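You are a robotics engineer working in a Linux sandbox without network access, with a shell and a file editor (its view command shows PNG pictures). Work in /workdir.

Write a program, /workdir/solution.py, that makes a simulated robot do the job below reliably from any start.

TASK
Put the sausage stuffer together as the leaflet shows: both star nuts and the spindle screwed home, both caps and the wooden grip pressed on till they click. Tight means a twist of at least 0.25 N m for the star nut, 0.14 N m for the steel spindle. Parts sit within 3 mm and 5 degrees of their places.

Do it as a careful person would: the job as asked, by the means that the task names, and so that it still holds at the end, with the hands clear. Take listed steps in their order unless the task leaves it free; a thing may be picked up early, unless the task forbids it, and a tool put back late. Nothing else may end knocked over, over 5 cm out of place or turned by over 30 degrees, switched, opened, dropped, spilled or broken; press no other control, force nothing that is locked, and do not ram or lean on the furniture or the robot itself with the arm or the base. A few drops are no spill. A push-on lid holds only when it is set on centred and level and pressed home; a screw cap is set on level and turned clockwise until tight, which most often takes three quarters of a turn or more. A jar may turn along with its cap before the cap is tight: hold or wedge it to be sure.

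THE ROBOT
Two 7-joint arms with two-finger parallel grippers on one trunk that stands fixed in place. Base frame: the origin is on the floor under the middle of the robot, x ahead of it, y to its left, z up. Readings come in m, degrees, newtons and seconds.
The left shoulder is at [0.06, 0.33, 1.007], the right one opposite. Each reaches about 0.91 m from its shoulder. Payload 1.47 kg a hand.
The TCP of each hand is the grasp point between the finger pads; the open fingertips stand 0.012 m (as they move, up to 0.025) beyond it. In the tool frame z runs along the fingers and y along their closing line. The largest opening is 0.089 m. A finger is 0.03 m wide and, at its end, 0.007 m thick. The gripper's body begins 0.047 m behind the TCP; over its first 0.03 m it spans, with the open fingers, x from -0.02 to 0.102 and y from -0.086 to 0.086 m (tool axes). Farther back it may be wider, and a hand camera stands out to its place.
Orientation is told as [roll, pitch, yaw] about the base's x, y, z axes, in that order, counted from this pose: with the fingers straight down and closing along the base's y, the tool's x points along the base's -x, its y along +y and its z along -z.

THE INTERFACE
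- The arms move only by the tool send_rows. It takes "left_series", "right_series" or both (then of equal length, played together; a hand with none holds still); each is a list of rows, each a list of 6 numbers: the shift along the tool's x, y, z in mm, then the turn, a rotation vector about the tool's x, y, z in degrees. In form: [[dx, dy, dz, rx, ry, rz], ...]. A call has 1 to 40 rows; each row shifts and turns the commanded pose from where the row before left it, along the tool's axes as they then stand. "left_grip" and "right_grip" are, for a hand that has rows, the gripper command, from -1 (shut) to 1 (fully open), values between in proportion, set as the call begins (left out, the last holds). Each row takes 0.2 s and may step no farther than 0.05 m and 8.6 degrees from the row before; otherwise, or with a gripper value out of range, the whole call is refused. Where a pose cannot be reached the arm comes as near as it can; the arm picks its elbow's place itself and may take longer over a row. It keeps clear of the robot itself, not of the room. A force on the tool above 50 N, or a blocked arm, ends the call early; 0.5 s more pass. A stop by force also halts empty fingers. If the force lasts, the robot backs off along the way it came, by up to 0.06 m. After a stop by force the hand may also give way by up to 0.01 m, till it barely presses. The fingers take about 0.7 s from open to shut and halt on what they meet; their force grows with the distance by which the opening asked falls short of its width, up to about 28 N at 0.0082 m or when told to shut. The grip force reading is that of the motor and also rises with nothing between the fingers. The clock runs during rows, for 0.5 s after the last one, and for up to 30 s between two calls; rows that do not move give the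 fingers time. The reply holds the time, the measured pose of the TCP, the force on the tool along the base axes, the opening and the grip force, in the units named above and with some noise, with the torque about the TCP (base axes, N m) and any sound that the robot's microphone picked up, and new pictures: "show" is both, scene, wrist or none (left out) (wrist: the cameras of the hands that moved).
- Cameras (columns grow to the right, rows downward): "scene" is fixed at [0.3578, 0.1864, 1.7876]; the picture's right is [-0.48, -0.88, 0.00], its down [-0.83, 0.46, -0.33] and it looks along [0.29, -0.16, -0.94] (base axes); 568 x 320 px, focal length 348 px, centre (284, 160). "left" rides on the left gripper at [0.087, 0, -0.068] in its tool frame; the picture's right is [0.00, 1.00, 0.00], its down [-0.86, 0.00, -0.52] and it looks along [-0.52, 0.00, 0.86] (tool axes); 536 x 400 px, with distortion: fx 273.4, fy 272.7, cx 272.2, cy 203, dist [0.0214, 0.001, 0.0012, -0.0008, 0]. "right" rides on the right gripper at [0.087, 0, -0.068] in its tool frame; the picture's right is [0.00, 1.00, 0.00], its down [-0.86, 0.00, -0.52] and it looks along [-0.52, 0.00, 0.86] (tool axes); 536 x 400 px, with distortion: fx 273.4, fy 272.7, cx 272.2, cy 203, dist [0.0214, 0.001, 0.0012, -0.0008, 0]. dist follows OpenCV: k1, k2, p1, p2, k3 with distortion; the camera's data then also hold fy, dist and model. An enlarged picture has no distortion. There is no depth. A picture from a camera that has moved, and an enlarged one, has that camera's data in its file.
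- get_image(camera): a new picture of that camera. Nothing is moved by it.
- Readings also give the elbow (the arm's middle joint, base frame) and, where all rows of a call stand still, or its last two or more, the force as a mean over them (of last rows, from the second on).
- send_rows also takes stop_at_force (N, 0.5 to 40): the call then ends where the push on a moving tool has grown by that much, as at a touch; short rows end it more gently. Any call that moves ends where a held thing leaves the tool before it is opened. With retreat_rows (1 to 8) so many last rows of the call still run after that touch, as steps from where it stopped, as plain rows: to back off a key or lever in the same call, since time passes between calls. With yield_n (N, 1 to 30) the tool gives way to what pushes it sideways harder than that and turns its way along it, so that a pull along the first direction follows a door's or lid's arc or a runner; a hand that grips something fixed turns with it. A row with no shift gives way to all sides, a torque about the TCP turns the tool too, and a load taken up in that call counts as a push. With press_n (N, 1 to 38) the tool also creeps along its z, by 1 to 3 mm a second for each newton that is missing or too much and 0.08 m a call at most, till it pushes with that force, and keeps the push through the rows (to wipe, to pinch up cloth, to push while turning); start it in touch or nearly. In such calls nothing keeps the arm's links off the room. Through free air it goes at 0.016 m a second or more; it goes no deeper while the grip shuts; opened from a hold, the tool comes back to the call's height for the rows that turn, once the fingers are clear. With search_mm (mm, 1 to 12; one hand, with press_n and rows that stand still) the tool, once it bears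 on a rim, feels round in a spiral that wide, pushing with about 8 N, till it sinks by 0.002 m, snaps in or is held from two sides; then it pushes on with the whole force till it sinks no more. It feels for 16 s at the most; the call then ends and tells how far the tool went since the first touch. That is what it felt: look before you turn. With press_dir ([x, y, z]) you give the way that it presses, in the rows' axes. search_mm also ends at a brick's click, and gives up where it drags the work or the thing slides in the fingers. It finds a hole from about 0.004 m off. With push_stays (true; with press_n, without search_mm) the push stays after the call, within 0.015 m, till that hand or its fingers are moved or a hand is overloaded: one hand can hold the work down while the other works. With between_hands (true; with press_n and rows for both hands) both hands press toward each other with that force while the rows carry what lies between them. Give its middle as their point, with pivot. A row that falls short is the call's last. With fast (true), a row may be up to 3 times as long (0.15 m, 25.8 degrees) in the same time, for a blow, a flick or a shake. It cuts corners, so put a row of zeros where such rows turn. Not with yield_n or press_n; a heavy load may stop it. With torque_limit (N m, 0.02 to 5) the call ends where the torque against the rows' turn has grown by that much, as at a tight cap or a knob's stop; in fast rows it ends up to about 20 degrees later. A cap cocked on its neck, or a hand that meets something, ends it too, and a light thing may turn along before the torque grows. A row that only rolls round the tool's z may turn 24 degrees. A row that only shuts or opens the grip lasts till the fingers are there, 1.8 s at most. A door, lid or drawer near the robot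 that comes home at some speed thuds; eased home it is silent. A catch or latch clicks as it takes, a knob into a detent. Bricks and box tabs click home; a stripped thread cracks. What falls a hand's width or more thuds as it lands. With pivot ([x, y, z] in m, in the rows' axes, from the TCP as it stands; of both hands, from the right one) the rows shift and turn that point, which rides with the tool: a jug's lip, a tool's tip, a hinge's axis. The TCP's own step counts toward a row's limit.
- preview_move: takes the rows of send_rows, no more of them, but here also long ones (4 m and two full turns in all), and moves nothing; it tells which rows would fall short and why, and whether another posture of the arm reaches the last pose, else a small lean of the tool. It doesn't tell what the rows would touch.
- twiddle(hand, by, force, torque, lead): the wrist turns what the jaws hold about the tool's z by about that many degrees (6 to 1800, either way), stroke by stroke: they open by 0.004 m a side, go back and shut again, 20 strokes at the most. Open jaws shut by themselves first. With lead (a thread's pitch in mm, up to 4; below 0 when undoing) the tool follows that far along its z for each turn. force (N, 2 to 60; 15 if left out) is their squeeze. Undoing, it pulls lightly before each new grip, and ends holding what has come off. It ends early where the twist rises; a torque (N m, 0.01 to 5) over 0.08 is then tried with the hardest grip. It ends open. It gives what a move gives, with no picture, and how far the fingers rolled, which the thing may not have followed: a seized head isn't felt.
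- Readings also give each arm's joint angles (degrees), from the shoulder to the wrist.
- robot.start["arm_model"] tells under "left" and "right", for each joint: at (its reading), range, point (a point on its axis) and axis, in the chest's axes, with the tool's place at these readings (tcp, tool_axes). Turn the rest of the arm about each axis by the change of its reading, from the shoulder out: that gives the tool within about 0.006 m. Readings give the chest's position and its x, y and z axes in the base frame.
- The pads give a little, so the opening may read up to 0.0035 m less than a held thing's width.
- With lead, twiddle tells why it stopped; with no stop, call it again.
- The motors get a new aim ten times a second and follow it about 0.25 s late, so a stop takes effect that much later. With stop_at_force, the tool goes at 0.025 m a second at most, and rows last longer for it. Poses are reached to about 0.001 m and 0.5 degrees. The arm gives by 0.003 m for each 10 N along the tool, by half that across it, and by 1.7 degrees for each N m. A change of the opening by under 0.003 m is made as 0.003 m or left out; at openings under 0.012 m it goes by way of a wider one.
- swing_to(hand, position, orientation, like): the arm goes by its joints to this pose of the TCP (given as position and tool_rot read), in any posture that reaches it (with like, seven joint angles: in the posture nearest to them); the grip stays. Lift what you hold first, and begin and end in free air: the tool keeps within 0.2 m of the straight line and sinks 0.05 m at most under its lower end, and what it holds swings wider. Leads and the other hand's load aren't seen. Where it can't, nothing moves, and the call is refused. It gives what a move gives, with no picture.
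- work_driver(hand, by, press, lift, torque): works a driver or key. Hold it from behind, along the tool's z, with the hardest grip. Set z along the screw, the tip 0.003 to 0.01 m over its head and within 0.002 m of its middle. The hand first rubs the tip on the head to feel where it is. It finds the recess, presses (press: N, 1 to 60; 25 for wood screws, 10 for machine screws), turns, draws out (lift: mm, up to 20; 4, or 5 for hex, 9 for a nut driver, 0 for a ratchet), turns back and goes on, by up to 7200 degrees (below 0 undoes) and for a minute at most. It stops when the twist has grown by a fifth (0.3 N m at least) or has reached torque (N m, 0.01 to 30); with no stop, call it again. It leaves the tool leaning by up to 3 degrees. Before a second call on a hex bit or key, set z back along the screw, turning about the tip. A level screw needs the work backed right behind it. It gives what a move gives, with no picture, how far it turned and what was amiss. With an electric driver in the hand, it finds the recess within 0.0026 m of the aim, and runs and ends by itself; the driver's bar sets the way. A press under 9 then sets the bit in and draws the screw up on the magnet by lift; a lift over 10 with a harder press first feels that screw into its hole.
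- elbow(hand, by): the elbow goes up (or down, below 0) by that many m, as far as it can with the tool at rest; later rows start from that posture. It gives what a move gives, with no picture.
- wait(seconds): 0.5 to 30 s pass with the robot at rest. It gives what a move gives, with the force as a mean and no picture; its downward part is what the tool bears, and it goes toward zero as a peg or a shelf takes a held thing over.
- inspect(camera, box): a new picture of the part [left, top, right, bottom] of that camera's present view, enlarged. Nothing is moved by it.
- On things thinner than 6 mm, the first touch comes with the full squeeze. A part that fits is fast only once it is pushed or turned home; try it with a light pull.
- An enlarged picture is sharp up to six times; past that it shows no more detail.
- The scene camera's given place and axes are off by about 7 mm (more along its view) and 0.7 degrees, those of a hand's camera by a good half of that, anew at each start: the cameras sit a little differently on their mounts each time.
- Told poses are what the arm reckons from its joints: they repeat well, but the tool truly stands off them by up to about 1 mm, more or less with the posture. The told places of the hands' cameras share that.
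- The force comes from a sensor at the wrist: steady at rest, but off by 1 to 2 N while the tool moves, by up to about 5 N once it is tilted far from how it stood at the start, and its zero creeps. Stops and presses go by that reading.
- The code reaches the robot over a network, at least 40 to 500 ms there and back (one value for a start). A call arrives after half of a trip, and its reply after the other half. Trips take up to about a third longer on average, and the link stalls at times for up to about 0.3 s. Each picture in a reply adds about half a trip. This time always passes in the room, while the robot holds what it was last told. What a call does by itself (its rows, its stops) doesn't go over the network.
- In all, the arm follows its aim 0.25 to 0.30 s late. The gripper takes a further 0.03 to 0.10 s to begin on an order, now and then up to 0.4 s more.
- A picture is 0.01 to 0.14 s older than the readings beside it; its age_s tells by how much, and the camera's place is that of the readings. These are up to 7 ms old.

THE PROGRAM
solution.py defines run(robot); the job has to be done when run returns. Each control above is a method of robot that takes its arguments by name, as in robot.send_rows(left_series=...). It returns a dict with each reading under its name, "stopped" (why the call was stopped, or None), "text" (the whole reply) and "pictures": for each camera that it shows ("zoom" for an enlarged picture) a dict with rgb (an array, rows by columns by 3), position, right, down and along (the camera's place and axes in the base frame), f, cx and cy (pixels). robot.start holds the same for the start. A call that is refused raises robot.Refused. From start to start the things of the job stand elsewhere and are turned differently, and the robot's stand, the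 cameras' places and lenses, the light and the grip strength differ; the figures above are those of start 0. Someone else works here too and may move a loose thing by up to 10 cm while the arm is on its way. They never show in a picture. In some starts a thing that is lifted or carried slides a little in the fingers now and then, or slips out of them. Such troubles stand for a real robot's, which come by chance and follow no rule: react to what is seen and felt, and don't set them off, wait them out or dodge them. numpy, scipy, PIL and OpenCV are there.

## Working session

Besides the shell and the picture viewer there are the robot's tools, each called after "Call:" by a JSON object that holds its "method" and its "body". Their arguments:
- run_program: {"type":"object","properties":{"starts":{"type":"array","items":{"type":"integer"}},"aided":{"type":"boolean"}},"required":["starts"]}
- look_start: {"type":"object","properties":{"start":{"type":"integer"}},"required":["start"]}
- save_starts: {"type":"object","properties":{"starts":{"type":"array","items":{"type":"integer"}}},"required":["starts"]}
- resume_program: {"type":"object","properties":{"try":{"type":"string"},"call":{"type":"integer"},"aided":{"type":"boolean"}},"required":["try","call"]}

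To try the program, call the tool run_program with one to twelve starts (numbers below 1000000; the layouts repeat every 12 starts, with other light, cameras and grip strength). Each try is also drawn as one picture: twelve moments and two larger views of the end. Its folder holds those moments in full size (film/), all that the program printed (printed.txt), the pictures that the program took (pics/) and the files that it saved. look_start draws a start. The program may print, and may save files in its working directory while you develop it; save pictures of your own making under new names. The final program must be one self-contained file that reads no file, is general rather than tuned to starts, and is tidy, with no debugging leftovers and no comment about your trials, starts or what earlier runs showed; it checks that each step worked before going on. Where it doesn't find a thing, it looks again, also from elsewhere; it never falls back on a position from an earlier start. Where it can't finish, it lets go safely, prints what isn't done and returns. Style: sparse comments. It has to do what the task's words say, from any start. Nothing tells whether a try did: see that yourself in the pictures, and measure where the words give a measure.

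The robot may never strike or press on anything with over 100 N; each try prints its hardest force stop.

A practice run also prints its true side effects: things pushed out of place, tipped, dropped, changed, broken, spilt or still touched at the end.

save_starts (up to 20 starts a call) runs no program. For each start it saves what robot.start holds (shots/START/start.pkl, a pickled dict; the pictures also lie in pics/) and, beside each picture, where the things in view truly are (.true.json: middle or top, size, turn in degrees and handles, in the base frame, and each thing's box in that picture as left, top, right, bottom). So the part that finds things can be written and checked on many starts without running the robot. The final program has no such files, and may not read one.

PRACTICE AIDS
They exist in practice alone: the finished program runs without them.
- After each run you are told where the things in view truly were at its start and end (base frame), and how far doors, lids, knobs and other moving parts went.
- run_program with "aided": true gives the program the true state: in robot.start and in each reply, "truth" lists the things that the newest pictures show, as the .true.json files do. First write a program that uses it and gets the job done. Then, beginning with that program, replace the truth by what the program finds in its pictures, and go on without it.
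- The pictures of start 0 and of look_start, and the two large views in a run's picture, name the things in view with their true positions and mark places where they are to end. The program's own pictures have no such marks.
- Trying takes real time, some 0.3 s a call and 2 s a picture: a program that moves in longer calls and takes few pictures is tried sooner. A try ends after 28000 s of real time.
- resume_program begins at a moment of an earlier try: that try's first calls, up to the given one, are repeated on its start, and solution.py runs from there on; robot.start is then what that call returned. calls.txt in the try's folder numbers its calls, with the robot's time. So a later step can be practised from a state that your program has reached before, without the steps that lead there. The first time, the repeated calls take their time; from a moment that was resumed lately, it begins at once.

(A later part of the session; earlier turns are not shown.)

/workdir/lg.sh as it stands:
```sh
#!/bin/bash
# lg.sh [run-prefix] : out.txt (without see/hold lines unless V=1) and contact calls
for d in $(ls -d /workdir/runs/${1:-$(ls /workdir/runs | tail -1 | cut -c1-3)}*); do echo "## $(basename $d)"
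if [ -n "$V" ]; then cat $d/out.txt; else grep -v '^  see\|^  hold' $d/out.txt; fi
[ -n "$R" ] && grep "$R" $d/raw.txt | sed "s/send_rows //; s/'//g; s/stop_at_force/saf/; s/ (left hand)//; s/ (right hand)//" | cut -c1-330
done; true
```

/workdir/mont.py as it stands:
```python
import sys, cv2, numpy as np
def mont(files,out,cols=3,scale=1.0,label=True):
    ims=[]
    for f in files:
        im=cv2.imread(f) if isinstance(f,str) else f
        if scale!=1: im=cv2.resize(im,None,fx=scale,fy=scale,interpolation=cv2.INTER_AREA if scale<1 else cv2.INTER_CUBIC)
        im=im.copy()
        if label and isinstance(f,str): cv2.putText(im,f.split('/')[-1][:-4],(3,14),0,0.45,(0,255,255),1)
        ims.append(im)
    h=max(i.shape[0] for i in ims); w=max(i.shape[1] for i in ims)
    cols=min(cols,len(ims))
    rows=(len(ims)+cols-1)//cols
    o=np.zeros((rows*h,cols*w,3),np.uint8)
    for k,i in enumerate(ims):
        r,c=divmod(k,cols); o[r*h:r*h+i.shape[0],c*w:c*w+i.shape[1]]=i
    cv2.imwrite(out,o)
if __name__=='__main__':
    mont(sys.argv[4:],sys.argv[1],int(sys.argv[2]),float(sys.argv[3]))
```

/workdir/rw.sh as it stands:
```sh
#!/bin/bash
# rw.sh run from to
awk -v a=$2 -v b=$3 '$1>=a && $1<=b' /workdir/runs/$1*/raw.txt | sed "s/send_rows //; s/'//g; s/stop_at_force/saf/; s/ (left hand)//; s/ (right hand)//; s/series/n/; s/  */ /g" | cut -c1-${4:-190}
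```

Call:
{"method": "run_program", "body": {"starts": [192,194,195,199,200,203], "aided": false}}

```text
start 192: the program ran to its end; ended at 1764 s after 943 calls; force stops 0; side effects: none; picture: runs/034_start192/film.png
truly, at the start (base frame, m): stuffer base middle [0.759, 0.051, 0.805], turned -94.0 degrees; filled canister middle [0.697, 0.355, 0.778], turned -90.0 degrees; white nozzle middle [0.721, 0.452, 0.74], turned -51.0 degrees; white piston middle [0.56, 0.186, 0.744], turned -179.0 degrees; green crossbar middle [0.655, -0.195, 0.744], turned -90.0 degrees; spacer tube middle [0.73, -0.155, 0.793], turned -90.0 degrees; spacer tube middle [0.73, -0.225, 0.793], turned -90.0 degrees; black handwheel middle [0.6, 0.455, 0.741], turned -90.0 degrees; star nut middle [0.58, -0.111, 0.738], turned -90.0 degrees; star nut middle [0.58, -0.183, 0.738], turned -90.0 degrees; yellow vent cap middle [0.809, -0.315, 0.733], turned 130.0 degrees; steel spindle middle [0.659, -0.355, 0.741], turned -27.0 degrees; red wheel cap middle [0.529, -0.25, 0.731], turned 92.0 degrees; wooden grip middle [0.616, -0.309, 0.748], turned 1.0 degrees; press parts board middle [0.66, -0.235, 0.739], turned -90.0 degrees; canister board middle [0.66, 0.355, 0.728], turned -90.0 degrees
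truly, at the end (base frame, m): stuffer base middle [0.755, 0.049, 0.805], turned -92.0 degrees; filled canister middle [0.767, 0.05, 0.786], turned -90.0 degrees; white nozzle middle [0.662, 0.05, 0.763], turned -90.0 degrees; white piston middle [0.754, 0.05, 0.824], turned -92.0 degrees; green crossbar middle [0.754, 0.048, 0.882], turned -92.0 degrees; spacer tube middle [0.756, 0.129, 0.801], turned -105.0 degrees; spacer tube middle [0.752, -0.032, 0.801], turned -173.0 degrees; black handwheel middle [0.6, 0.455, 0.741], turned -90.0 degrees; star nut middle [0.143, -0.089, 0.056], turned 47.0 degrees; star nut middle [0.757, 0.129, 0.89], turned -87.0 degrees; steel spindle middle [0.659, -0.355, 0.741], turned -27.0 degrees; red wheel cap middle [0.529, -0.25, 0.731], turned 92.0 degrees; wooden grip middle [0.616, -0.309, 0.748], turned 1.0 degrees; canister board middle [0.66, 0.355, 0.728], turned -90.0 degrees
Looking again: the vent cap is not where it was
Looking again: the tube is not down on its seat
Looking again: the tube is not where it was
Looking again: the tube is not where it was
Looking again: the tube is not where it was
Looking again: the star nut is not where it was

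start 194: the program ran to its end; ended at 2120 s after 1117 calls; force stops 0; side effects: none; picture: runs/034_start194/film.png
truly, at the start (base frame, m): stuffer base middle [0.781, 0.125, 0.805], turned -91.0 degrees; filled canister middle [0.695, 0.412, 0.778], turned -90.0 degrees; white nozzle middle [0.73, 0.517, 0.74], turned -128.0 degrees; white piston middle [0.55, 0.246, 0.744], turned 84.0 degrees; green crossbar middle [0.658, -0.142, 0.744], turned -89.0 degrees; spacer tube middle [0.733, -0.102, 0.793], turned -89.0 degrees; spacer tube middle [0.734, -0.172, 0.793], turned -89.0 degrees; black handwheel middle [0.598, 0.512, 0.741], turned -90.0 degrees; star nut middle [0.558, -0.03, 0.738], turned -69.0 degrees; star nut middle [0.583, -0.131, 0.738], turned -89.0 degrees; yellow vent cap middle [0.647, -0.288, 0.741], turned -84.0 degrees; steel spindle middle [0.765, -0.297, 0.741], turned 5.0 degrees; red wheel cap middle [0.615, -0.197, 0.737], turned 116.0 degrees; wooden grip middle [0.572, -0.227, 0.748], turned -3.0 degrees; press parts board middle [0.664, -0.182, 0.739], turned -89.0 degrees; canister board middle [0.658, 0.412, 0.728], turned -90.0 degrees
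truly, at the end (base frame, m): stuffer base middle [0.781, 0.125, 0.805], turned -91.0 degrees; filled canister middle [0.792, 0.125, 0.786], turned -91.0 degrees; white nozzle middle [0.688, 0.128, 0.763], turned -91.0 degrees; white piston middle [0.781, 0.125, 0.824], turned -91.0 degrees; green crossbar middle [0.78, 0.125, 0.882], turned -91.0 degrees; spacer tube middle [0.782, 0.205, 0.801], turned -81.0 degrees; spacer tube middle [0.779, 0.045, 0.801], turned -171.0 degrees; black handwheel middle [0.781, 0.124, 0.925], turned -163.0 degrees; star nut middle [0.779, 0.045, 0.89], turned 1.0 degrees; star nut middle [0.782, 0.205, 0.89], turned -16.0 degrees; steel spindle middle [0.78, 0.125, 0.878], turned -73.0 degrees; red wheel cap middle [0.78, 0.125, 0.933], turned 165.0 degrees; wooden grip middle [0.743, 0.113, 0.944], turned 48.0 degrees
Looking again: the spindle is not where it was
left []

start 195: the program ran to its end; ended at 2313 s after 1128 calls; force stops 0; side effects: none; picture: runs/034_start195/film.png
truly, at the start (base frame, m): stuffer base middle [0.504, 0.512, 0.805], turned 59.0 degrees; filled canister middle [0.277, 0.708, 0.778], turned -45.0 degrees; white nozzle middle [0.22, 0.799, 0.745], turned -45.0 degrees; white piston middle [0.344, 0.599, 0.746], turned -63.0 degrees; green crossbar middle [0.636, 0.29, 0.744], turned -45.0 degrees; spacer tube middle [0.661, 0.371, 0.793], turned -45.0 degrees; spacer tube middle [0.711, 0.322, 0.793], turned -45.0 degrees; black handwheel middle [0.138, 0.711, 0.741], turned -45.0 degrees; star nut middle [0.688, 0.474, 0.73], turned 53.0 degrees; star nut middle [0.552, 0.29, 0.738], turned -105.0 degrees; yellow vent cap middle [0.82, 0.329, 0.733], turned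 43.0 degrees; steel spindle middle [0.785, 0.219, 0.783], turned -45.0 degrees; red wheel cap middle [0.597, 0.146, 0.731], turned 127.0 degrees; wooden grip middle [0.684, 0.114, 0.748], turned -1.0 degrees; canister board middle [0.251, 0.682, 0.728], turned -45.0 degrees
truly, at the end (base frame, m): stuffer base middle [0.504, 0.512, 0.805], turned 59.0 degrees; filled canister middle [0.493, 0.517, 0.786], turned 60.0 degrees; white nozzle middle [0.583, 0.464, 0.763], turned -30.0 degrees; white piston middle [0.504, 0.512, 0.824], turned 59.0 degrees; green crossbar middle [0.504, 0.513, 0.882], turned 59.0 degrees; spacer tube middle [0.462, 0.443, 0.801], turned -7.0 degrees; black handwheel middle [0.504, 0.513, 0.925], turned -72.0 degrees; star nut middle [0.545, 0.581, 0.89], turned 66.0 degrees; star nut middle [0.462, 0.444, 0.89], turned -63.0 degrees; steel spindle middle [0.504, 0.513, 0.878], turned 18.0 degrees; red wheel cap middle [0.613, 0.311, 0.739], turned -130.0 degrees; wooden grip middle [0.684, 0.114, 0.748], turned -1.0 degrees; leaflet middle [0.675, 0.768, 0.853], turned -33.0 degrees; press parts board middle [0.668, 0.265, 0.739], turned -45.0 degrees; canister board middle [0.251, 0.682, 0.728], turned -45.0 degrees
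Looking again: the nozzle has slid too far in the fingers
Looking again: the nozzle slipped out of the fingers
Looking again: the handwheel slipped out of the fingers
Looking again: the spindle is not where it was
Looking again: the spindle is not where it was
Looking again: no hand reaches the spindle
Looking again: no hand reaches the spindle

start 199: the program ran to its end; ended at 2031 s after 1012 calls; force stops 0; side effects: none; picture: runs/034_start199/film.png
truly, at the start (base frame, m): stuffer base middle [0.738, 0.11, 0.805], turned -105.0 degrees; filled canister middle [0.692, 0.411, 0.778], turned -88.0 degrees; white nozzle middle [0.766, 0.508, 0.738], turned 68.0 degrees; white piston middle [0.563, 0.294, 0.746], turned -167.0 degrees; green crossbar middle [0.652, -0.132, 0.744], turned 86.0 degrees; spacer tube middle [0.73, -0.105, 0.793], turned -90.0 degrees; spacer tube middle [0.73, -0.175, 0.793], turned -90.0 degrees; black handwheel middle [0.592, 0.509, 0.741], turned -88.0 degrees; star nut middle [0.729, -0.051, 0.738], turned 84.0 degrees; star nut middle [0.546, -0.102, 0.738], turned -55.0 degrees; yellow vent cap middle [0.693, -0.262, 0.741], turned -19.0 degrees; steel spindle middle [0.632, -0.293, 0.741], turned -94.0 degrees; red wheel cap middle [0.527, -0.042, 0.731], turned -89.0 degrees; wooden grip middle [0.561, -0.29, 0.748], turned -106.0 degrees; canister board middle [0.655, 0.41, 0.728], turned -88.0 degrees; press parts board middle [0.66, -0.185, 0.739], turned -90.0 degrees
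truly, at the end (base frame, m): stuffer base middle [0.738, 0.11, 0.805], turned -105.0 degrees; filled canister middle [0.748, 0.108, 0.786], turned -106.0 degrees; white nozzle middle [0.647, 0.136, 0.763], turned -106.0 degrees; white piston middle [0.737, 0.111, 0.824], turned -107.0 degrees; green crossbar middle [0.738, 0.111, 0.882], turned 74.0 degrees; spacer tube middle [0.758, 0.187, 0.801], turned -22.0 degrees; spacer tube middle [0.716, 0.033, 0.801], turned -89.0 degrees; black handwheel middle [0.738, 0.11, 0.925], turned 148.0 degrees; star nut middle [0.716, 0.033, 0.89], turned 1.0 degrees; star nut middle [0.759, 0.187, 0.89], turned -69.0 degrees; red wheel cap middle [0.738, 0.111, 0.933], turned 124.0 degrees; wooden grip middle [0.705, 0.131, 0.944], turned -120.0 degrees
left []

start 200: the program ran to its end; ended at 1938 s after 927 calls; force stops 0; side effects: none; picture: runs/034_start200/film.png
truly, at the start (base frame, m): stuffer base middle [0.688, 0.111, 0.805], turned -90.0 degrees; filled canister middle [0.697, 0.405, 0.778], turned -90.0 degrees; white nozzle middle [0.8, 0.451, 0.733], turned -173.0 degrees; white piston middle [0.553, 0.37, 0.746], turned 164.0 degrees; green crossbar middle [0.655, -0.145, 0.744], turned -90.0 degrees; spacer tube middle [0.73, -0.105, 0.793], turned -90.0 degrees; spacer tube middle [0.73, -0.175, 0.793], turned -90.0 degrees; black handwheel middle [0.6, 0.505, 0.741], turned -90.0 degrees; star nut middle [0.532, -0.074, 0.73], turned -72.0 degrees; star nut middle [0.591, -0.186, 0.738], turned -146.0 degrees; yellow vent cap middle [0.738, -0.299, 0.741], turned 66.0 degrees; steel spindle middle [0.664, -0.298, 0.741], turned 48.0 degrees; red wheel cap middle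 [0.548, -0.242, 0.737], turned 10.0 degrees; wooden grip middle [0.808, -0.238, 0.74], turned -10.0 degrees; press parts board middle [0.66, -0.185, 0.739], turned -90.0 degrees; canister board middle [0.66, 0.405, 0.728], turned -90.0 degrees
truly, at the end (base frame, m): stuffer base middle [0.688, 0.111, 0.805], turned -90.0 degrees; filled canister middle [0.7, 0.111, 0.786], turned -90.0 degrees; white nozzle middle [0.595, 0.111, 0.763], turned -90.0 degrees; white piston middle [0.688, 0.112, 0.824], turned -89.0 degrees; green crossbar middle [0.688, 0.111, 0.882], turned -89.0 degrees; spacer tube middle [0.688, 0.031, 0.801], turned -29.0 degrees; spacer tube middle [0.688, 0.191, 0.801], turned -158.0 degrees; black handwheel middle [0.688, 0.111, 0.925], turned 167.0 degrees; star nut middle [0.688, 0.031, 0.89], turned -122.0 degrees; star nut middle [0.688, 0.191, 0.89], turned -155.0 degrees; red wheel cap middle [0.688, 0.111, 0.933], turned 13.0 degrees; wooden grip middle [0.65, 0.12, 0.944], turned 35.0 degrees
left []

start 203: the program ran to its end; ended at 1727 s after 867 calls; force stops 0; side effects: none; picture: runs/034_start203/film.png
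truly, at the start (base frame, m): stuffer base middle [0.476, 0.501, 0.805], turned 62.0 degrees; filled canister middle [0.277, 0.708, 0.778], turned -45.0 degrees; white nozzle middle [0.216, 0.811, 0.74], turned -158.0 degrees; white piston middle [0.273, 0.544, 0.746], turned 88.0 degrees; green crossbar middle [0.658, 0.297, 0.744], turned 133.0 degrees; spacer tube middle [0.661, 0.371, 0.793], turned -45.0 degrees; spacer tube middle [0.711, 0.322, 0.793], turned -45.0 degrees; black handwheel middle [0.151, 0.641, 0.741], turned 63.0 degrees; star nut middle [0.692, 0.468, 0.73], turned 106.0 degrees; star nut middle [0.547, 0.232, 0.738], turned 148.0 degrees; yellow vent cap middle [0.645, 0.14, 0.741], turned 42.0 degrees; steel spindle middle [0.748, 0.173, 0.741], turned 16.0 degrees; red wheel cap middle [0.605, 0.252, 0.737], turned 126.0 degrees; wooden grip middle [0.665, 0.174, 0.748], turned -43.0 degrees; press parts board middle [0.668, 0.265, 0.739], turned -45.0 degrees; canister board middle [0.251, 0.682, 0.728], turned -45.0 degrees
truly, at the end (base frame, m): stuffer base middle [0.476, 0.501, 0.805], turned 62.0 degrees; filled canister middle [0.467, 0.505, 0.786], turned 63.0 degrees; white nozzle middle [0.56, 0.457, 0.763], turned 63.0 degrees; green crossbar middle [0.477, 0.501, 0.882], turned -118.0 degrees; spacer tube middle [0.514, 0.571, 0.801], turned -43.0 degrees; spacer tube middle [0.439, 0.43, 0.801], turned -30.0 degrees; black handwheel middle [0.476, 0.501, 0.925], turned 44.0 degrees; star nut middle [0.438, 0.43, 0.89], turned 109.0 degrees; star nut middle [0.514, 0.571, 0.89], turned 163.0 degrees; yellow vent cap middle [0.49, 0.523, 0.833], turned -152.0 degrees; steel spindle middle [0.477, 0.501, 0.878], turned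 134.0 degrees; red wheel cap middle [0.477, 0.501, 0.933], turned 153.0 degrees; wooden grip middle [0.504, 0.528, 0.944], turned 0.0 degrees
left []
```

```bash
cd /workdir && V=1 ./lg.sh 034_start192 | cut -c1-170 | sed -n '25,140p'
```

```text
 lower calls 115 1 off [-0.1  0.9 -1.8]
 over nozzle r15 views 2 sup 0.64 dz -2.8 
== ck 124 fit vent cap [315s]
  see piston r16 0.71 0.71 [ 0.5 -0.2  0.1] 
 pick piston right cost 0.2 tilt 9 call 130
  see piston r17 0.55 0.54 [-0.1 -0.  -0. ] 
  hold r18 0.50 w27.3 [-0.4 -0.  -0.2] [-0.  -0.7 -0. ] 
  hold r19 0.53 w27.3 [-0.3  0.1  0.2] [ 0.2  0.8 -0. ] 
 set_down 146 6 
  see piston r20 0.62 0.62 [ 0.7 -0.8 -0.1] 
  see vent cap r21 0.67 0.67 [-1.6  0.9  1.5] 
 pick vent cap right cost 2.6 tilt 15 call 164
  see vent cap r22 0.68 0.00 [0. 0. 0.] 
TROUBLE the vent cap is not where it was measure:1597 < approach:1566 < hover:1644 < straddle:1648 < pick:1662 < fit:1877
== ck 171 trouble [381s]
 let_go 171 1 
mount right [1.2 2.4 3.1] [-0.3 -4.5 -6.2] 0.90
mount left [-1.3 -2.1 -8. ] [-3.8  3.4 -3.9] 0.90
survey r23 missing [] off []
== ck 209 fit vent cap [431s]
  see piston r24 0.75 0.75 [-0.5 -0.3  0.1] 
  see vent cap r25 0.75 0.75 [-0.9  0.  -0.6] 
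 pick vent cap right cost 6.6 tilt 45 call 222
  see vent cap r26 0.71 0.66 [-0.1 -0.1 -0. ] 
  hold r27 0.78 w13.5 [-0.6 -0.   0.1] [0.1 0.3 0.2] 
  hold r28 0.83 w13.5 [-0.2 -0.1  0.1] [ 0.  -0.4  0.2] 
  hold r29 0.81 w13.5 [-0.2  0.2  0.3] [-0.3  0.5 -0.9] 
  see piston r30 0.68 0.57 [-0.1  0.  -0. ] 
== ck 248 insert vent cap [489s]
 lower calls 248 1 off [-0.2 -0.5 -0.4]
 press 249 4 8.899999999999999
 over vent cap r31 views 2 sup 0.62 dz -0.3 
== ck 261 fit piston [498s]
  see piston r32 0.66 0.64 [ 1.8  0.6 -0. ] 
 pick piston left cost 2.7 tilt 10 call 267
  see piston r33 0.66 0.62 [-0.  -0.1  0. ] 
  hold r34 0.63 w27.5 [-0.3 -0.1 -0.6] [ 0.2  0.2 -0.1] 
  hold r35 0.64 w27.5 [ 0.1  0.1 -0.1] [-0.2  0.1 -0. ] 
  hold r36 0.65 w27.5 [-0.  -0.1  0. ] [ 0.1 -0.   0.1] 
  see canister r37 0.48 0.40 [ 0.2  0.  -0. ] 
== ck 293 insert piston [542s]
 lower calls 293 1 off [ 0.6 -0.5  0.1]
 over piston r38 views 2 sup 0.55 dz -0.1 
== ck 302 fit tube [552s]
  see tube r39 0.85 0.85 [-0.1  0.4 -0.4] 
 pick tube right cost 2.0 tilt 30 call 309
  see tube r40 0.66 0.66 [ 0.  -0.1 -0. ] 
  hold r41 0.56 w16.7 [-13.3  -0.   -6.2] [ -0.  -14.8  -0. ] 
  hold r42 0.60 w16.7 [ 0.3 -0.1 -0.4] [ 0.1 -0.1 -0. ] 
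  hold r43 0.61 w16.7 [0.7 0.6 0.3] [-0.2  0.6 -0.5] 
  see base r44 0.53 0.35 [ 0.3  0.  -0. ] 
== ck 334 insert tube [592s]
 lower calls 334 12 off [ 8.2 -2.  -2.4]
 over tube r45 views 3 sup 0.06 dz 22.2 
TROUBLE the tube is not down on its seat check:1632 < fit:1884
== ck 357 trouble [626s]
 let_go 357 1 
mount right [1.2 2.4 3.1] [-0.3 -4.5 -6.2] 0.92
mount left [-1.3 -2.1 -8. ] [-3.8  3.4 -3.9] 0.85
survey r46 missing [] off []
== ck 395 fit tube [682s]
  see tube r47 0.42 0.08 [0. 0. 0.] 
TROUBLE the tube is not where it was measure:1597 < approach:1566 < examine:1575 < fit:1873
== ck 401 trouble [701s]
 let_go 401 1 
 swing right 405 1 True
mount right [1.2 2.4 3.1] [-0.3 -4.5 -6.2] 0.90
mount left [-1.3 -2.1 -8. ] [-3.8  3.4 -3.9] 0.89
survey r48 missing [] off []
== ck 443 fit tube [765s]
  see tube r49 0.42 0.12 [0. 0. 0.] 
TROUBLE the tube is not where it was measure:1597 < approach:1566 < examine:1575 < fit:1873
== ck 449 trouble [783s]
 let_go 449 1 
mount right [1.2 2.4 3.1] [-0.3 -4.5 -6.2] 0.90
mount left [-1.3 -2.1 -8. ] [-3.8  3.4 -3.9] 0.85
survey r50 missing [] off []
== ck 489 fit tube [847s]
  see tube r51 0.44 0.05 [0. 0. 0.] 
TROUBLE the tube is not where it was measure:1597 < approach:1566 < examine:1575 < fit:1873
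== ck 495 trouble [866s]
 let_go 495 1 
mount right [1.2 2.4 3.1] [-0.3 -4.5 -6.2] 0.90
mount left [-1.3 -2.1 -8. ] [-3.8  3.4 -3.9] 0.89
survey r52 missing [] off []
== ck 535 fit tube [934s]
  see tube r53 0.76 0.76 [  6.1  -1.2 -23. ] 
 pick tube right cost 4.0 tilt 30 call 541
  see tube r54 0.36 0.34 [-0.3  0.9  0. ] 
  hold r55 0.65 w16.7 [-8.3  0.1  4.5] [-0.1 -7.5  0.3] 
  hold r56 0.69 w16.7 [0. 0. 0.] [0.  0.1 0. ] 
  hold r57 0.66 w16.7 [-0.1 -0.   0. ] [0. 0. 0.] 
  see base r58 0.60 0.60 [-0.1  0.2 -0. ] 
== ck 570 insert tube [1015s]
 lower calls 570 5 off [ 2.4 -0.5 -0.2]
 over tube r59 views 2 sup 0.65 dz 0.7 
== ck 583 fit tube [1053s]
  see tube r60 0.82 0.82 [-0.2  0.2 -0. ] 
 pick tube left cost 2.6 tilt 30 call 589
  see tube r61 0.73 0.72 [-0.   0.1 -0. ] 
  hold r62 0.78 w18.1 [ 0.2 -0.1 -0.1] [ 0.1 -0.   0.3] 
  hold r63 0.75 w18.1 [-0.1  0.   0.1] [-0.1  0.   0. ] 
  hold r64 0.75 w18.1 [0.  0.  0.2] [-0.1  0.1  0. ] 
  see base r65 0.62 0.46 [ 0.1  0.  -0. ] 
== ck 616 insert tube [1114s]
 lower calls 616 3 off [ 0.1  0.3 -0.1]
 over tube r66 views 2 sup 0.63 dz 0.1 
== ck 627 fit crossbar [1145s]
  see crossbar r67 0.71 0.68 [-0.6  0.3 -0. ] 
 pick crossbar left cost 2.1 tilt 20 call 634
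  see crossbar r68 0.62 0.62 [ 0.   0.1 -0. ] 
  hold r69 0.64 w25.7 [-0.5  0.2  0. ] [ 0.   0.1 -0.1] 
  hold r70 0.63 w25.7 [ 0.3 -0.  -0.4] [-0.1 -0.   0. ] 
  hold r71 0.64 w25.7 [-0.2  0.   0.3] [-0.1 -0.1 -0.1] 
  see base r72 0.59 0.43 [-0.2  0.  -0. ] 
== ck 661 insert crossbar [1213s]
```

```bash
cd /workdir && V=1 ./lg.sh 034_start195 | cut -c1-170 | tail -62
```

```text
survey r94 missing [] off []
== ck 853 fit handwheel [1831s]
  see handwheel r95 0.62 0.57 [ 0.2  0.1 -0. ] 
 pick handwheel left cost 0.2 tilt 0 call 859
  see handwheel r96 0.61 0.58 [-0.1  0.  -0. ] 
  hold r97 0.67 w6.0 [-0.2 -0.2  0.4] [-0.1 -0.3 -0.4] 
  hold r98 0.64 w6.0 [-0.   0.   0.3] [-0.  -0.3 -0.2] 
  hold r99 0.63 w6.0 [-0.  0.  0.] [ 0.1 -0.1  0.2] 
  see spindle r100 0.58 0.45 [-0.   0.2  0. ] 
== ck 884 insert handwheel [1883s]
 lower calls 884 1 off [0.5 0.3 0.5]
 over handwheel r101 views 2 sup 0.63 dz 0.6 
== ck 893 fit red cap [1894s]
  see red cap r102 0.63 0.60 [-0.3  0.5 -0.4] 
 pick red cap left cost 4.8 tilt 7 call 899
  see red cap r103 0.49 0.45 [ 0.1 -0.1 -0. ] 
  hold r104 0.47 w21.6 [-0.7  0.   0.1] [-0.  -0.8 -0.7] 
  hold r105 0.57 w21.6 [-2.  -0.   2.8] [ 0.  -0.4  0.2] 
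TROUBLE the spindle is not where it was measure:1597 < approach:1566 < offer:1738 < fit:1878
== ck 918 trouble [1932s]
  hold r106 0.51 w21.6 [ 0.1  0.  -0.1] [-0.   0.1  0. ] 
 set_down 919 6 
 let_go 918 7 
mount left [ 0.8  1.5 -9.6] [-1.6 -0.8 -4.3] 0.89
survey r107 missing [] off []
== ck 961 fit red cap [1986s]
  see red cap r108 0.67 0.67 [-0.1  0.5 -3.1] 
 pick red cap left cost 5.2 tilt 10 call 968
  see red cap r109 0.45 0.42 [-0. -0. -0.] 
  hold r110 0.48 w21.6 [0.3 0.1 1. ] [ 0.  -0.4  0.3] 
  hold r111 0.57 w21.6 [-0.1  0.   0.3] [-0.   0.2 -0.4] 
TROUBLE the spindle is not where it was measure:1597 < approach:1566 < offer:1738 < fit:1878
== ck 987 trouble [2031s]
  hold r112 0.50 w21.6 [-0.2 -0.1  0.2] [-0.  -0.2 -0.5] 
 set_down 988 6 
 let_go 987 7 
 swing left 995 1 True
mount left [ 0.8  1.5 -9.6] [-1.6 -0.8 -4.3] 0.89
survey r113 missing [] off []
== ck 1032 fit spindle [2103s]
  see spindle r114 0.61 0.61 [1.4 1.7 0.4] 
TROUBLE no hand reaches the spindle hover:1640 < straddle:1648 < screw:1836 < fit:1881
== ck 1038 trouble [2138s]
 let_go 1038 1 
 swing left 1070 1 True
mount left [ 0.8  1.5 -9.6] [-1.6 -0.8 -4.3] 0.89
survey r115 missing [] off []
== ck 1077 fit spindle [2203s]
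  see spindle r116 0.62 0.62 [ 1.3  1.8 -0.1] 
TROUBLE no hand reaches the spindle hover:1640 < straddle:1648 < screw:1836 < fit:1881
== ck 1083 trouble [2240s]
 let_go 1083 1 
 swing left 1085 1 True
mount left [ 0.8  1.5 -9.6] [-1.6 -0.8 -4.3] 0.91
survey r117 missing [] off []
== ck 1122 fit spindle [2305s]
  see spindle r118 0.62 0.62 [1.3 1.5 0.2] 
TROUBLE no hand reaches the spindle hover:1640 < straddle:1648 < screw:1836 < fit:1881
== ck 1128 trouble [2340s]
SystemError('troubles') assemble:1907 < run:2062
== ck 1128 crash [2340s]
end call 1128 [2340s, cpu 341s, 496 MB]
```

```bash
cd /workdir && V=1 ./lg.sh 034_start192 | cut -c1-170 | tail -22; ./rw.sh 034_start192 309 346 170; cat exp/show.py | head -40; cat exp/rm.py; cat exp/rh.py
```

```text
left_tool_rot: [0.0, 0.2, -160.0]
left_force: [0.3, -0.2, -0.3]
left_torque: [0.04, 0.04, -0.04]
left_gripper_width: 0.0489
left_grasp_force: 0.0
l
 swing right 863 1 True
TROUBLE the star nut is not where it was measure:1597 < approach:1566 < hover:1644 < straddle:1648 < screw:1836 < fit:1881
== ck 867 trouble [1728s]
 let_go 867 1 
mount right [1.2 2.4 3.1] [-0.3 -4.5 -6.2] 0.91
mount left [-1.3 -2.1 -8. ] [-3.8  3.4 -3.9] 0.87
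survey r89 missing ['star nut'] off []
mount right [1.2 2.4 3.1] [-0.3 -4.5 -6.2] 0.91
mount left [-1.3 -2.1 -8. ] [-3.8  3.4 -3.9] 0.91
survey r90 missing ['star nut'] off []
== ck 943 fit star nut [1884s]
TROUBLE the star nut was not found fit:1869
== ck 943 trouble [1884s]
SystemError('troubles') assemble:1907 < run:2062
== ck 943 crash [1884s]
end call 943 [1884s, cpu 313s, 502 MB]
310 {n: 1, grip: -0.37} t556 [ 692.7 -223.3 913.4] F [-0.7 0.2 -0.4] Mz -0.02 w 27.5 g 0.1 
311 {n: 13} t559 [ 688.8 -204.6 930.4] F [-0.3 0.5 -0.9] Mz -0.04 w 27.5 g 0.0 
312 wait {seconds: 0.5} t560 [ 688.8 -205. 930.3] F [-0.6 0. -0.5] Mz -0.03 w 27.5 g 0.0 
314 {n: 5} t562 [ 726.9 -228.2 899.8] F [-0.7 0.3 -0.3] Mz -0.05 w 27.5 g 0.1 
315 wait {seconds: 0.5} t564 [ 727.8 -228.6 899.7] F [-0.7 0.1 -0.5] Mz -0.04 w 27.5 g 0.2 
317 {n: 1} t565 [ 727.9 -228.6 890.5] F [-0.7 0.2 0.1] Mz -0.05 w 27.5 g 0.0 
318 {n: 16, saf: 8} t568 [ 727.1 -229.3 843.1] F [-1. -0.1 -0.3] Mz -0.05 w 27.5 g 0.0 
319 {n: 1, grip: -1.0} t570 [ 727.3 -229.3 843.4] F [-0.8 -0.1 0. ] Mz -0.04 w 17.5 g 25.3 
320 wait {seconds: 0.5} t571 [ 727.2 -229.3 843.4] F [-0.8 0. -0.1] Mz -0.04 w 17.5 g 26.2 
321 {n: 6, saf: 14} t572 [ 728.2 -228.6 868.8] F [-0.7 0.1 -1.2] Mz -0.05 w 16.7 g 26.2 
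322 wait {seconds: 0.5} t574 [ 728. -228.5 868.3] F [-0.8 -0.3 -1.1] Mz -0.04 w 16.7 g 26.0 
324 {n: 21} t579 [ 742.1 -109.1 1061.9] F [-0.8 0.4 -1. ] Mz -0.04 w 16.7 g 25.6 
325 wait {seconds: 0.5} t580 [ 742.2 -109.3 1061.4] F [-0.8 0.3 -1.1] Mz -0.03 w 16.7 g 25.7 
327 wait {seconds: 0.5} t582 [ 742.2 -109.3 1061.4] F [-0.9 0.5 -1.3] Mz -0.05 w 16.7 g 25.5 
329 {n: 9} t584 [ 750.9 -29.2 1038.3] F [-1. 0.1 -1.2] Mz -0.02 w 16.7 g 25.3 
330 wait {seconds: 0.5} t586 [ 750. -28.6 1038.1] F [-1. 0.3 -1. ] Mz -0.02 w 16.7 g 26.0 
332 wait {seconds: 0.5} t587 [ 750. -28.7 1038. ] F [-1.1 0.3 -1.2] Mz -0.02 w 16.7 g 25.6 
334 {n: 7, saf: 8} t590 [ 750.4 -29. 1010.2] F [-0.9 0.5 -1.2] Mz -0.05 w 16.7 g 25.7 
335 {n: 40, saf: 4, yield_n: 2} t598 [750.2 -27.8 931.3] F [-1. 0.5 -1.2] Mz -0.04 w 16.7 g 26.1 
336 {n: 40, saf: 4, yield_n: 2} t601 [751.8 -29.7 912.4] F [ 0.2 0.1 -1.2] Mz -0.02 w 16.7 g 25.7 row 12: TOUCH 
337 {n: 1} t602 [751.5 -29.5 913.1] F [-0.4 0.2 -1.1] Mz -0.02 w 16.7 g 26.2 
338 {n: 32, saf: 4, yield_n: 2} t604 [753.1 -29.9 907.4] F [ 0.5 -0.3 -1. ] Mz 0.01 w 16.7 g 25.8 row 6: TOUCH 
339 {n: 1} t604 [753. -29.7 907.9] F [ 0. 0.2 -1.4] Mz -0.02 w 16.7 g 25.7 
340 {n: 30, saf: 4, yield_n: 2} t606 [754.6 -30.4 901.2] F [ 0.2 0.4 -1.3] Mz -0.05 w 16.7 g 26.2 row 6: TOUCH 
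341 {n: 1} t607 [754.3 -30.4 901.5] F [-0.1 0.1 -1.3] Mz -0.02 w 16.7 g 25.6 
342 {n: 26, saf: 4, yield_n: 2} t609 [756.6 -31.4 892.1] F [-0.1 0.5 -1.2] Mz -0.07 w 16.7 g 26.2 row 7: TOUCH 
343 {n: 1} t610 [756.9 -29.7 893.5] F [-1. 0.1 -1.4] Mz 0.0 w 16.7 g 26.5 
344 {n: 22, saf: 4, yield_n: 2} t612 [758.7 -30.4 883. ] F [-0.1 0. -1.7] Mz -0.02 w 16.7 g 25.7 row 7: TOUCH 
345 {n: 1} t613 [758.3 -31.4 884.4] F [ 0.7 -0.3 -0.7] Mz -0.04 w 16.7 g 26.1 
346 {n: 17, saf: 4, yield_n: 2} t617 [758.1 -30.3 850.4] F [ 1.6 -0.2 -0.4] Mz 0.0 w 16.7 g 26.0 
"""show.py run:n[:view] ...  -> v/a.png with the fitted outline"""
exec(open('/workdir/exp/off.py').read())
ims=[]
for a in sys.argv[1:]:
    run,n,*k=a.split(':');b,p,vs,d=rec(run,int(n))
    for q,(fitted,T) in zip(b.parts,d['after']['places']): q.parent,q.place=q.host if fitted else None,T
    arm=[x for x in d['after']['arms'] if x[0]==d['after']['active']][0]
    survey=len(vs)>4
    g=b.others() if survey else b.group(p,arm[3]@arm[6]) if d['held'] is p else [(p.shape,p.pose)]
    for v in ([vs[int(k[0])]] if k else vs): ims.append(draw(v,g,screens=[] if survey or d['held'] is p else b.others(p)+b.group(p,p.pose)[1:]))
sheet(ims,*((2,'v/a.png',(1032,760)) if survey else (min(3,len(ims)),)))
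"""re-run recorded measurements/checks with the present code: rm.py run-prefix..."""
exec(open('/workdir/exp/off.py').read())
cv2.setNumThreads(1)
import types
for pre in sys.argv[1:]:
  for run in sorted(glob.glob(f'runs/{pre}*')):
    out=[];t=time.time()
    for f in sorted(glob.glob(run+'/r*_see.pkl')+glob.glob(run+'/r*_over.pkl')):
        b,p,vs,d=rec(0,os.path.abspath(f));n=os.path.basename(f)[1:4]
        def e(T):
            c=apply(T,p.shape.middle);return min((c-u['centre'] for u in d['truth'] if u['name']==tname(p)),key=norm,default=c*0)*1e3
        if 'over' in f:
            if len(vs)>1: s,T=b.seated(p,vs);out.append(f'{n}{p.name[:4]}:o{s:.2f},{(T-p.host.pose@p.seat)[2,3]*1e3:.1f}')
            continue
        if not(p.parent or any(q.parent is p for q in b.parts)): continue
        j=types.SimpleNamespace(bench=b,active=types.SimpleNamespace(held=d['held']))
        try: Job.measure(j,p,vs);T=p.pose
        except Trouble: out.append(f'{n}{p.name[:4]}:TROUBLE');continue
        for q,(fitted,S) in zip(b.parts,d['after']['places']): q.place=S
        out.append(f'{n}{p.name[:4]}:{norm(e(p.pose)):.1f}>{norm(e(T)):.1f}')
    print(run[5:],*out,f'{time.time()-t:.0f}s',flush=True)
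"""re-run recorded holds in sequence: rh.py partnames run-prefix..."""
exec(open('/workdir/exp/off.py').read())
cv2.setNumThreads(1)
import types
FITS=[];_refine=refine
def refine(*a,**k):
    r=_refine(*a,**k);FITS.append(r);return r
OUT=[]
for pre in sys.argv[2:]:
  for run in sorted(glob.glob(f'runs/{pre}*')):
    last=None
    for f in sorted(glob.glob(run+'/r*_hold.pkl')):
        d=pickle.load(open(f,'rb'))
        if sys.argv[1]!='all' and PARTS[d['part']].name[:4] not in sys.argv[1]: continue
        b,p,vs,d=rec(0,os.path.abspath(f))
        a2=[x for x in d['after']['arms'] if x[0]==d['before']['active']][0];tool=a2[3]
        cont=last is not None and np.allclose(last[0],d['hold']);H=last[1] if cont else d['hold']
        vs[0].screens.append(None);FITS.clear();t=time.time()
        arm=types.SimpleNamespace(held=p,tool=tool,hold=H,look=lambda *a:vs[0])
        try: Job.measure_hold(types.SimpleNamespace(bench=b),arm);k=[np.allclose(tool@arm.hold,T) for _,T in FITS].index(True)
        except Trouble: k='T'
        except ValueError: k='-'
        T=tool@arm.hold;c=apply(T,p.shape.middle);u=min((u for u in d['truth'] if u['name']==tname(p)),key=lambda u:norm(c-u['centre']))
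        e,e0=(c-u['centre'])*1e3,(apply(tool@a2[6],p.shape.middle)-u['centre'])*1e3
        def tl(T): return min(angle(s*T[:3,i],Z) for s in(1,-1) for i in(0,1)) if p.name=='nozzle' else angle(T[:3,2],Z)
        print(' ' if cont else '*',f[5:8]+f[14:-9],p.name[:4],k,np.array([s for s,_ in FITS]),'old',e0.round(1),'new',e.round(1),f"tilt {tl(tool@a2[6]):.1f} {tl(T):.1f} / {u['tilt']}",flush=True)
        last=(a2[6],arm.hold)
```

```bash
cd /workdir && export OMP_NUM_THREADS=1 OPENBLAS_NUM_THREADS=1 && cat exp/off.py; python3 exp/show.py 034_start192:41 034_start192:42 034_start192:43 034_start192:55 034_start192:57 034_start192:62; V=1 ./lg.sh 034_start192 | cut -c1-250 | sed -n '140,185p'
```

```text
import pickle,json,glob,sys,time,os
for f in sorted(glob.glob('/workdir/src/*.py')): exec(compile(open(f).read(),f,'exec'))
sys.path.insert(0,'/workdir')
from mont import mont
np.set_printoptions(precision=2,suppress=True,linewidth=200)
def truth(s):
    out={}
    for f in sorted(glob.glob(f'/workdir/shots/{s%12}/pics/*.true.json')):
        for t in json.load(open(f))['things']:
            l=out.setdefault(t['name'],[])
            if all(t['centre']!=u['centre'] for u in l): l.append(t)
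    return out
def mkview(e,mount): return View(e['pic'],e['T']@mount,[(finger_shape(round(e['w']/MM/.4)*.4),e['T'])])
def calib(es):
    vs=[View(e['pic'],MOUNT) for e in es]
    g=lattice(np.arange(-15,15.1,1.5),np.arange(-15,15.1,1.5),np.arange(-28,28.1,2))@MOUNT[:3,:3].T*MM
    sc,T1=scan([(FINGER_EDGES,np.eye(4))],g,vs)
    sup,m=refine([(FINGER_EDGES,T1)],vs,leeway([10]*3,[1]*3),reaches=(1.5,1.5,1,1,.6,.6,.4,.4),sway=1e-5)
    return inv(m)@MOUNT,sc,sup
NAMES=dict(base='stuffer base',canister='filled canister',piston='white piston',crossbar='green crossbar',handwheel='black handwheel',nozzle='white nozzle',nut='star nut',tube='spacer tube',spindle='steel spindle',red='red wheel cap',vent='yellow vent cap',grip='wooden grip')
def tname(p): return next(v for k,v in NAMES.items() if k in p.name)
def origin(s): return turn(Z,{3:45,11:45,5:-45}.get(s%12,0))+np.pad(np.array({3:[.4595,.4735],11:[.4595,.4735],5:[.5795,-.3535],0:[.66,.06]}.get(s%12,[.66,.11]))[:,None],((0,2),(3,0)))
def load(s):
    log=pickle.load(open(f'/workdir/data/s{s}.pkl','rb'));f=f'/workdir/data/m{s}.pkl'
    if not os.path.exists(f):
        pickle.dump({a:calib([e for e in log if e['tag']=='pan' and e['arm']==a])[0] for a in {e['arm'] for e in log if 'arm' in e}},open(f,'wb'))
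    m=pickle.load(open(f,'rb'))
    return [mkview(e,m[e['arm']]) for e in log if e['tag']=='pan'],log
def draw(v,group,im=None,col=(0,255,0),screens=()):
    if im is None: im=v.rgb[:,:,::-1].copy()
    for x,y in v.pixels(v.edges(group,screens)[0]): cv2.circle(im,(int(x*8),int(y*8)),5,col,-1,cv2.LINE_AA,3)
    return im
def bench(s,parts=None):
    d=pickle.load(open(f'/workdir/data/b{s}.pkl','rb'));b=Bench(d['bench']['origin'],parts or make_parts());vars(b).update(d['bench'])
    for p,p.place in zip(b.parts,d['places']): pass
    return b
def crop(v,group,r=70,k=3,screens=()):
    c=v.pixels(apply(group[0][1],group[0][0].middle));M=np.c_[k*np.eye(2),k*(r-c)];im=cv2.warpAffine(v.rgb[:,:,::-1],M,(2*r*k,2*r*k),flags=cv2.INTER_CUBIC)
    for x,y in (v.pixels(v.edges(group,screens,200)[0])-c+r)*k: cv2.circle(im,(int(x*8),int(y*8)),5,(0,255,0),-1,cv2.LINE_AA,3)
    return im

def fake_arms(s):
    class R: start=pickle.load(open(f'/workdir/shots/{s}/start.pkl','rb'))
    return [Arm(R,'left'),Arm(R,'right')]
def rec(run,n):
    """recorded measurement: bench (state before), part, views, record"""
    f=glob.glob(f'/workdir/runs/{run}*/r{n:03d}_*.pkl')[0] if isinstance(n,int) else n
    d=pickle.load(open(f,'rb'));cks=glob.glob(os.path.dirname(f)+'/ck*.pkl');s=int(os.path.dirname(f).split('start')[1])
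    parts=PARTS;ck=pickle.load(open(cks[0],'rb'))['bench'] if cks else dict(origin=origin(s))
    b=Bench(ck['origin'],parts);vars(b).update(ck)
    for p,(fitted,T) in zip(parts,d['before']['places']): p.parent,p.place=p.host if fitted else None,T
    for p,p.seat in zip(parts,d['before'].get('seat',[None]*20)): pass
    a=[x for x in d['before']['arms'] if x[0]==d['before']['active']][0];d['held']=a[5] and parts[a[5]];d['hold']=a[6]
    vs=[View(pic,cam,[(finger_shape(round(w/MM/.4)*.4),T)]+(b.group(d['held'],T@a[6]) if a[5] and 'hold' not in f else [])) for pic,cam,T,w in d['views']]
    if 'survey' not in f:
        key=os.path.dirname(f)
        if 'gains' in d['before']: GAINS[key]=d['before']['gains']
        if key not in GAINS:
            sv=sorted(glob.glob(key+'/r*_survey.pkl')) or sorted(glob.glob(f'/workdir/runs/*_start{s}/r*_survey.pkl'))
            GAINS[key]=[np.median(g,0) for g in np.array_split([balance(v[0]['rgb']) for v in pickle.load(open(sv[0],'rb'))['views']],len(d['before']['arms']))]
        for v in vs: v.gains=GAINS[key][[x[0] for x in d['before']['arms']].index(a[0])]
    return b,parts[d['part']],vs,d
GAINS={}
PARTS=make_parts()
def sheet(ims,cols=3,f='/workdir/v/a.png',size=(536,400)):
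    ims=[cv2.resize(i,size,interpolation=cv2.INTER_AREA) for i in ims];ims+=[ims[0]*0]*(-len(ims)%cols)
    cv2.imwrite(f,np.vstack([np.hstack(ims[i:i+cols]) for i in range(0,len(ims),cols)]))
== ck 661 insert crossbar [1213s]
  hold r73 0.63 w25.7 [-0.1 -0.  -0. ] [ 0.1 -0.1 -0.4] 
 lower calls 661 14 off [ 0.2 -0.2  0.5]
 over crossbar r74 views 2 sup 0.68 dz 0.4 
== ck 683 fit star nut [1248s]
  see star nut r75 0.59 0.59 [-0.4  0.7  0. ] 
 pick star nut left cost 1.2 tilt 10 call 690
  see star nut r76 0.62 0.61 [ 0.   0.1 -0. ] 
  hold r77 0.69 w38.3 [-0.1  0.2  0.1] [0.1 0.  0. ] 
  hold r78 0.70 w38.3 [ 0.4 -0.1 -0.3] [0.5 0.5 0.4] 
  hold r79 0.72 w38.3 [ 0.2 -0.  -0.2] [ 0.   0.1 -0. ] 
  see base r80 0.63 0.61 [ 0.2  0.1 -0. ] 
== ck 717 insert star nut [1317s]
 lower calls 717 1 off [0.2 0.4 7.4]
 holds_fast 719 2 True
  see star nut r81 0.58 0.58 [0.1 0.3 0. ] 
 tighten 813 2 True
 screw 723 94 
 over star nut r82 views 2 sup 0.54 dz 0.3 
== ck 823 fit star nut [1646s]
  see star nut r83 0.61 0.61 [-0.1  0.4 -0.1] 
 pick star nut right cost 2.7 tilt 20 call 830
  see star nut r84 0.57 0.57 [-0.2  0.1 -0. ] 
  hold r85 0.65 w38.3 [-0.2 -0.1 -0.1] [-0.1  0.7  0.6] 
  hold r86 0.62 w38.3 [-0.1 -0.1  0.2] [-0.1  0.4 -0.1] 
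  hold r87 0.66 w38.3 [-0.2  0.   0.3] [ 0.  -0.1  0.1] 
  see base r88 0.52 0.52 [ 0.3 -0.  -0. ] 
== ck 855 insert star nut [1704s]
 lower calls 855 1 off [0.9 0.5 7.1]
 SHORT 857 (0.0013316201656424565, 23.295498282617874) [ 57.6  82.2 -98.   57.   89.8  80.3 175.4] clock: 1631.6
left_position: [0.3799, 0.4474, 1.1069]
left_tool_rot: [0.0, 0.2, -159.9]
left_force: [0.2, -0.2, -0.3]
left_torque: [0.05, 0.03, -0.03]
left_gripper_width: 0.0489
left_grasp_force: 0.1

 holds_fast 857 2 True
 SHORT 861 (0.022423028695747412, 0.5481034576091253) [  57.5   83.1 -101.1   56.5   91.7   82.2  175.6] clock: 1635.3
left_position: [0.3804, 0.447, 1.1068]
left_tool_rot: [0.0, 0.2, -160.0]
left_force: [0.7, -0.3, -0.3]
left_torque: [0.07, 0.09, -0.04]
left_gripper_width: 0.0489
left_grasp_force: 0.0
l
```

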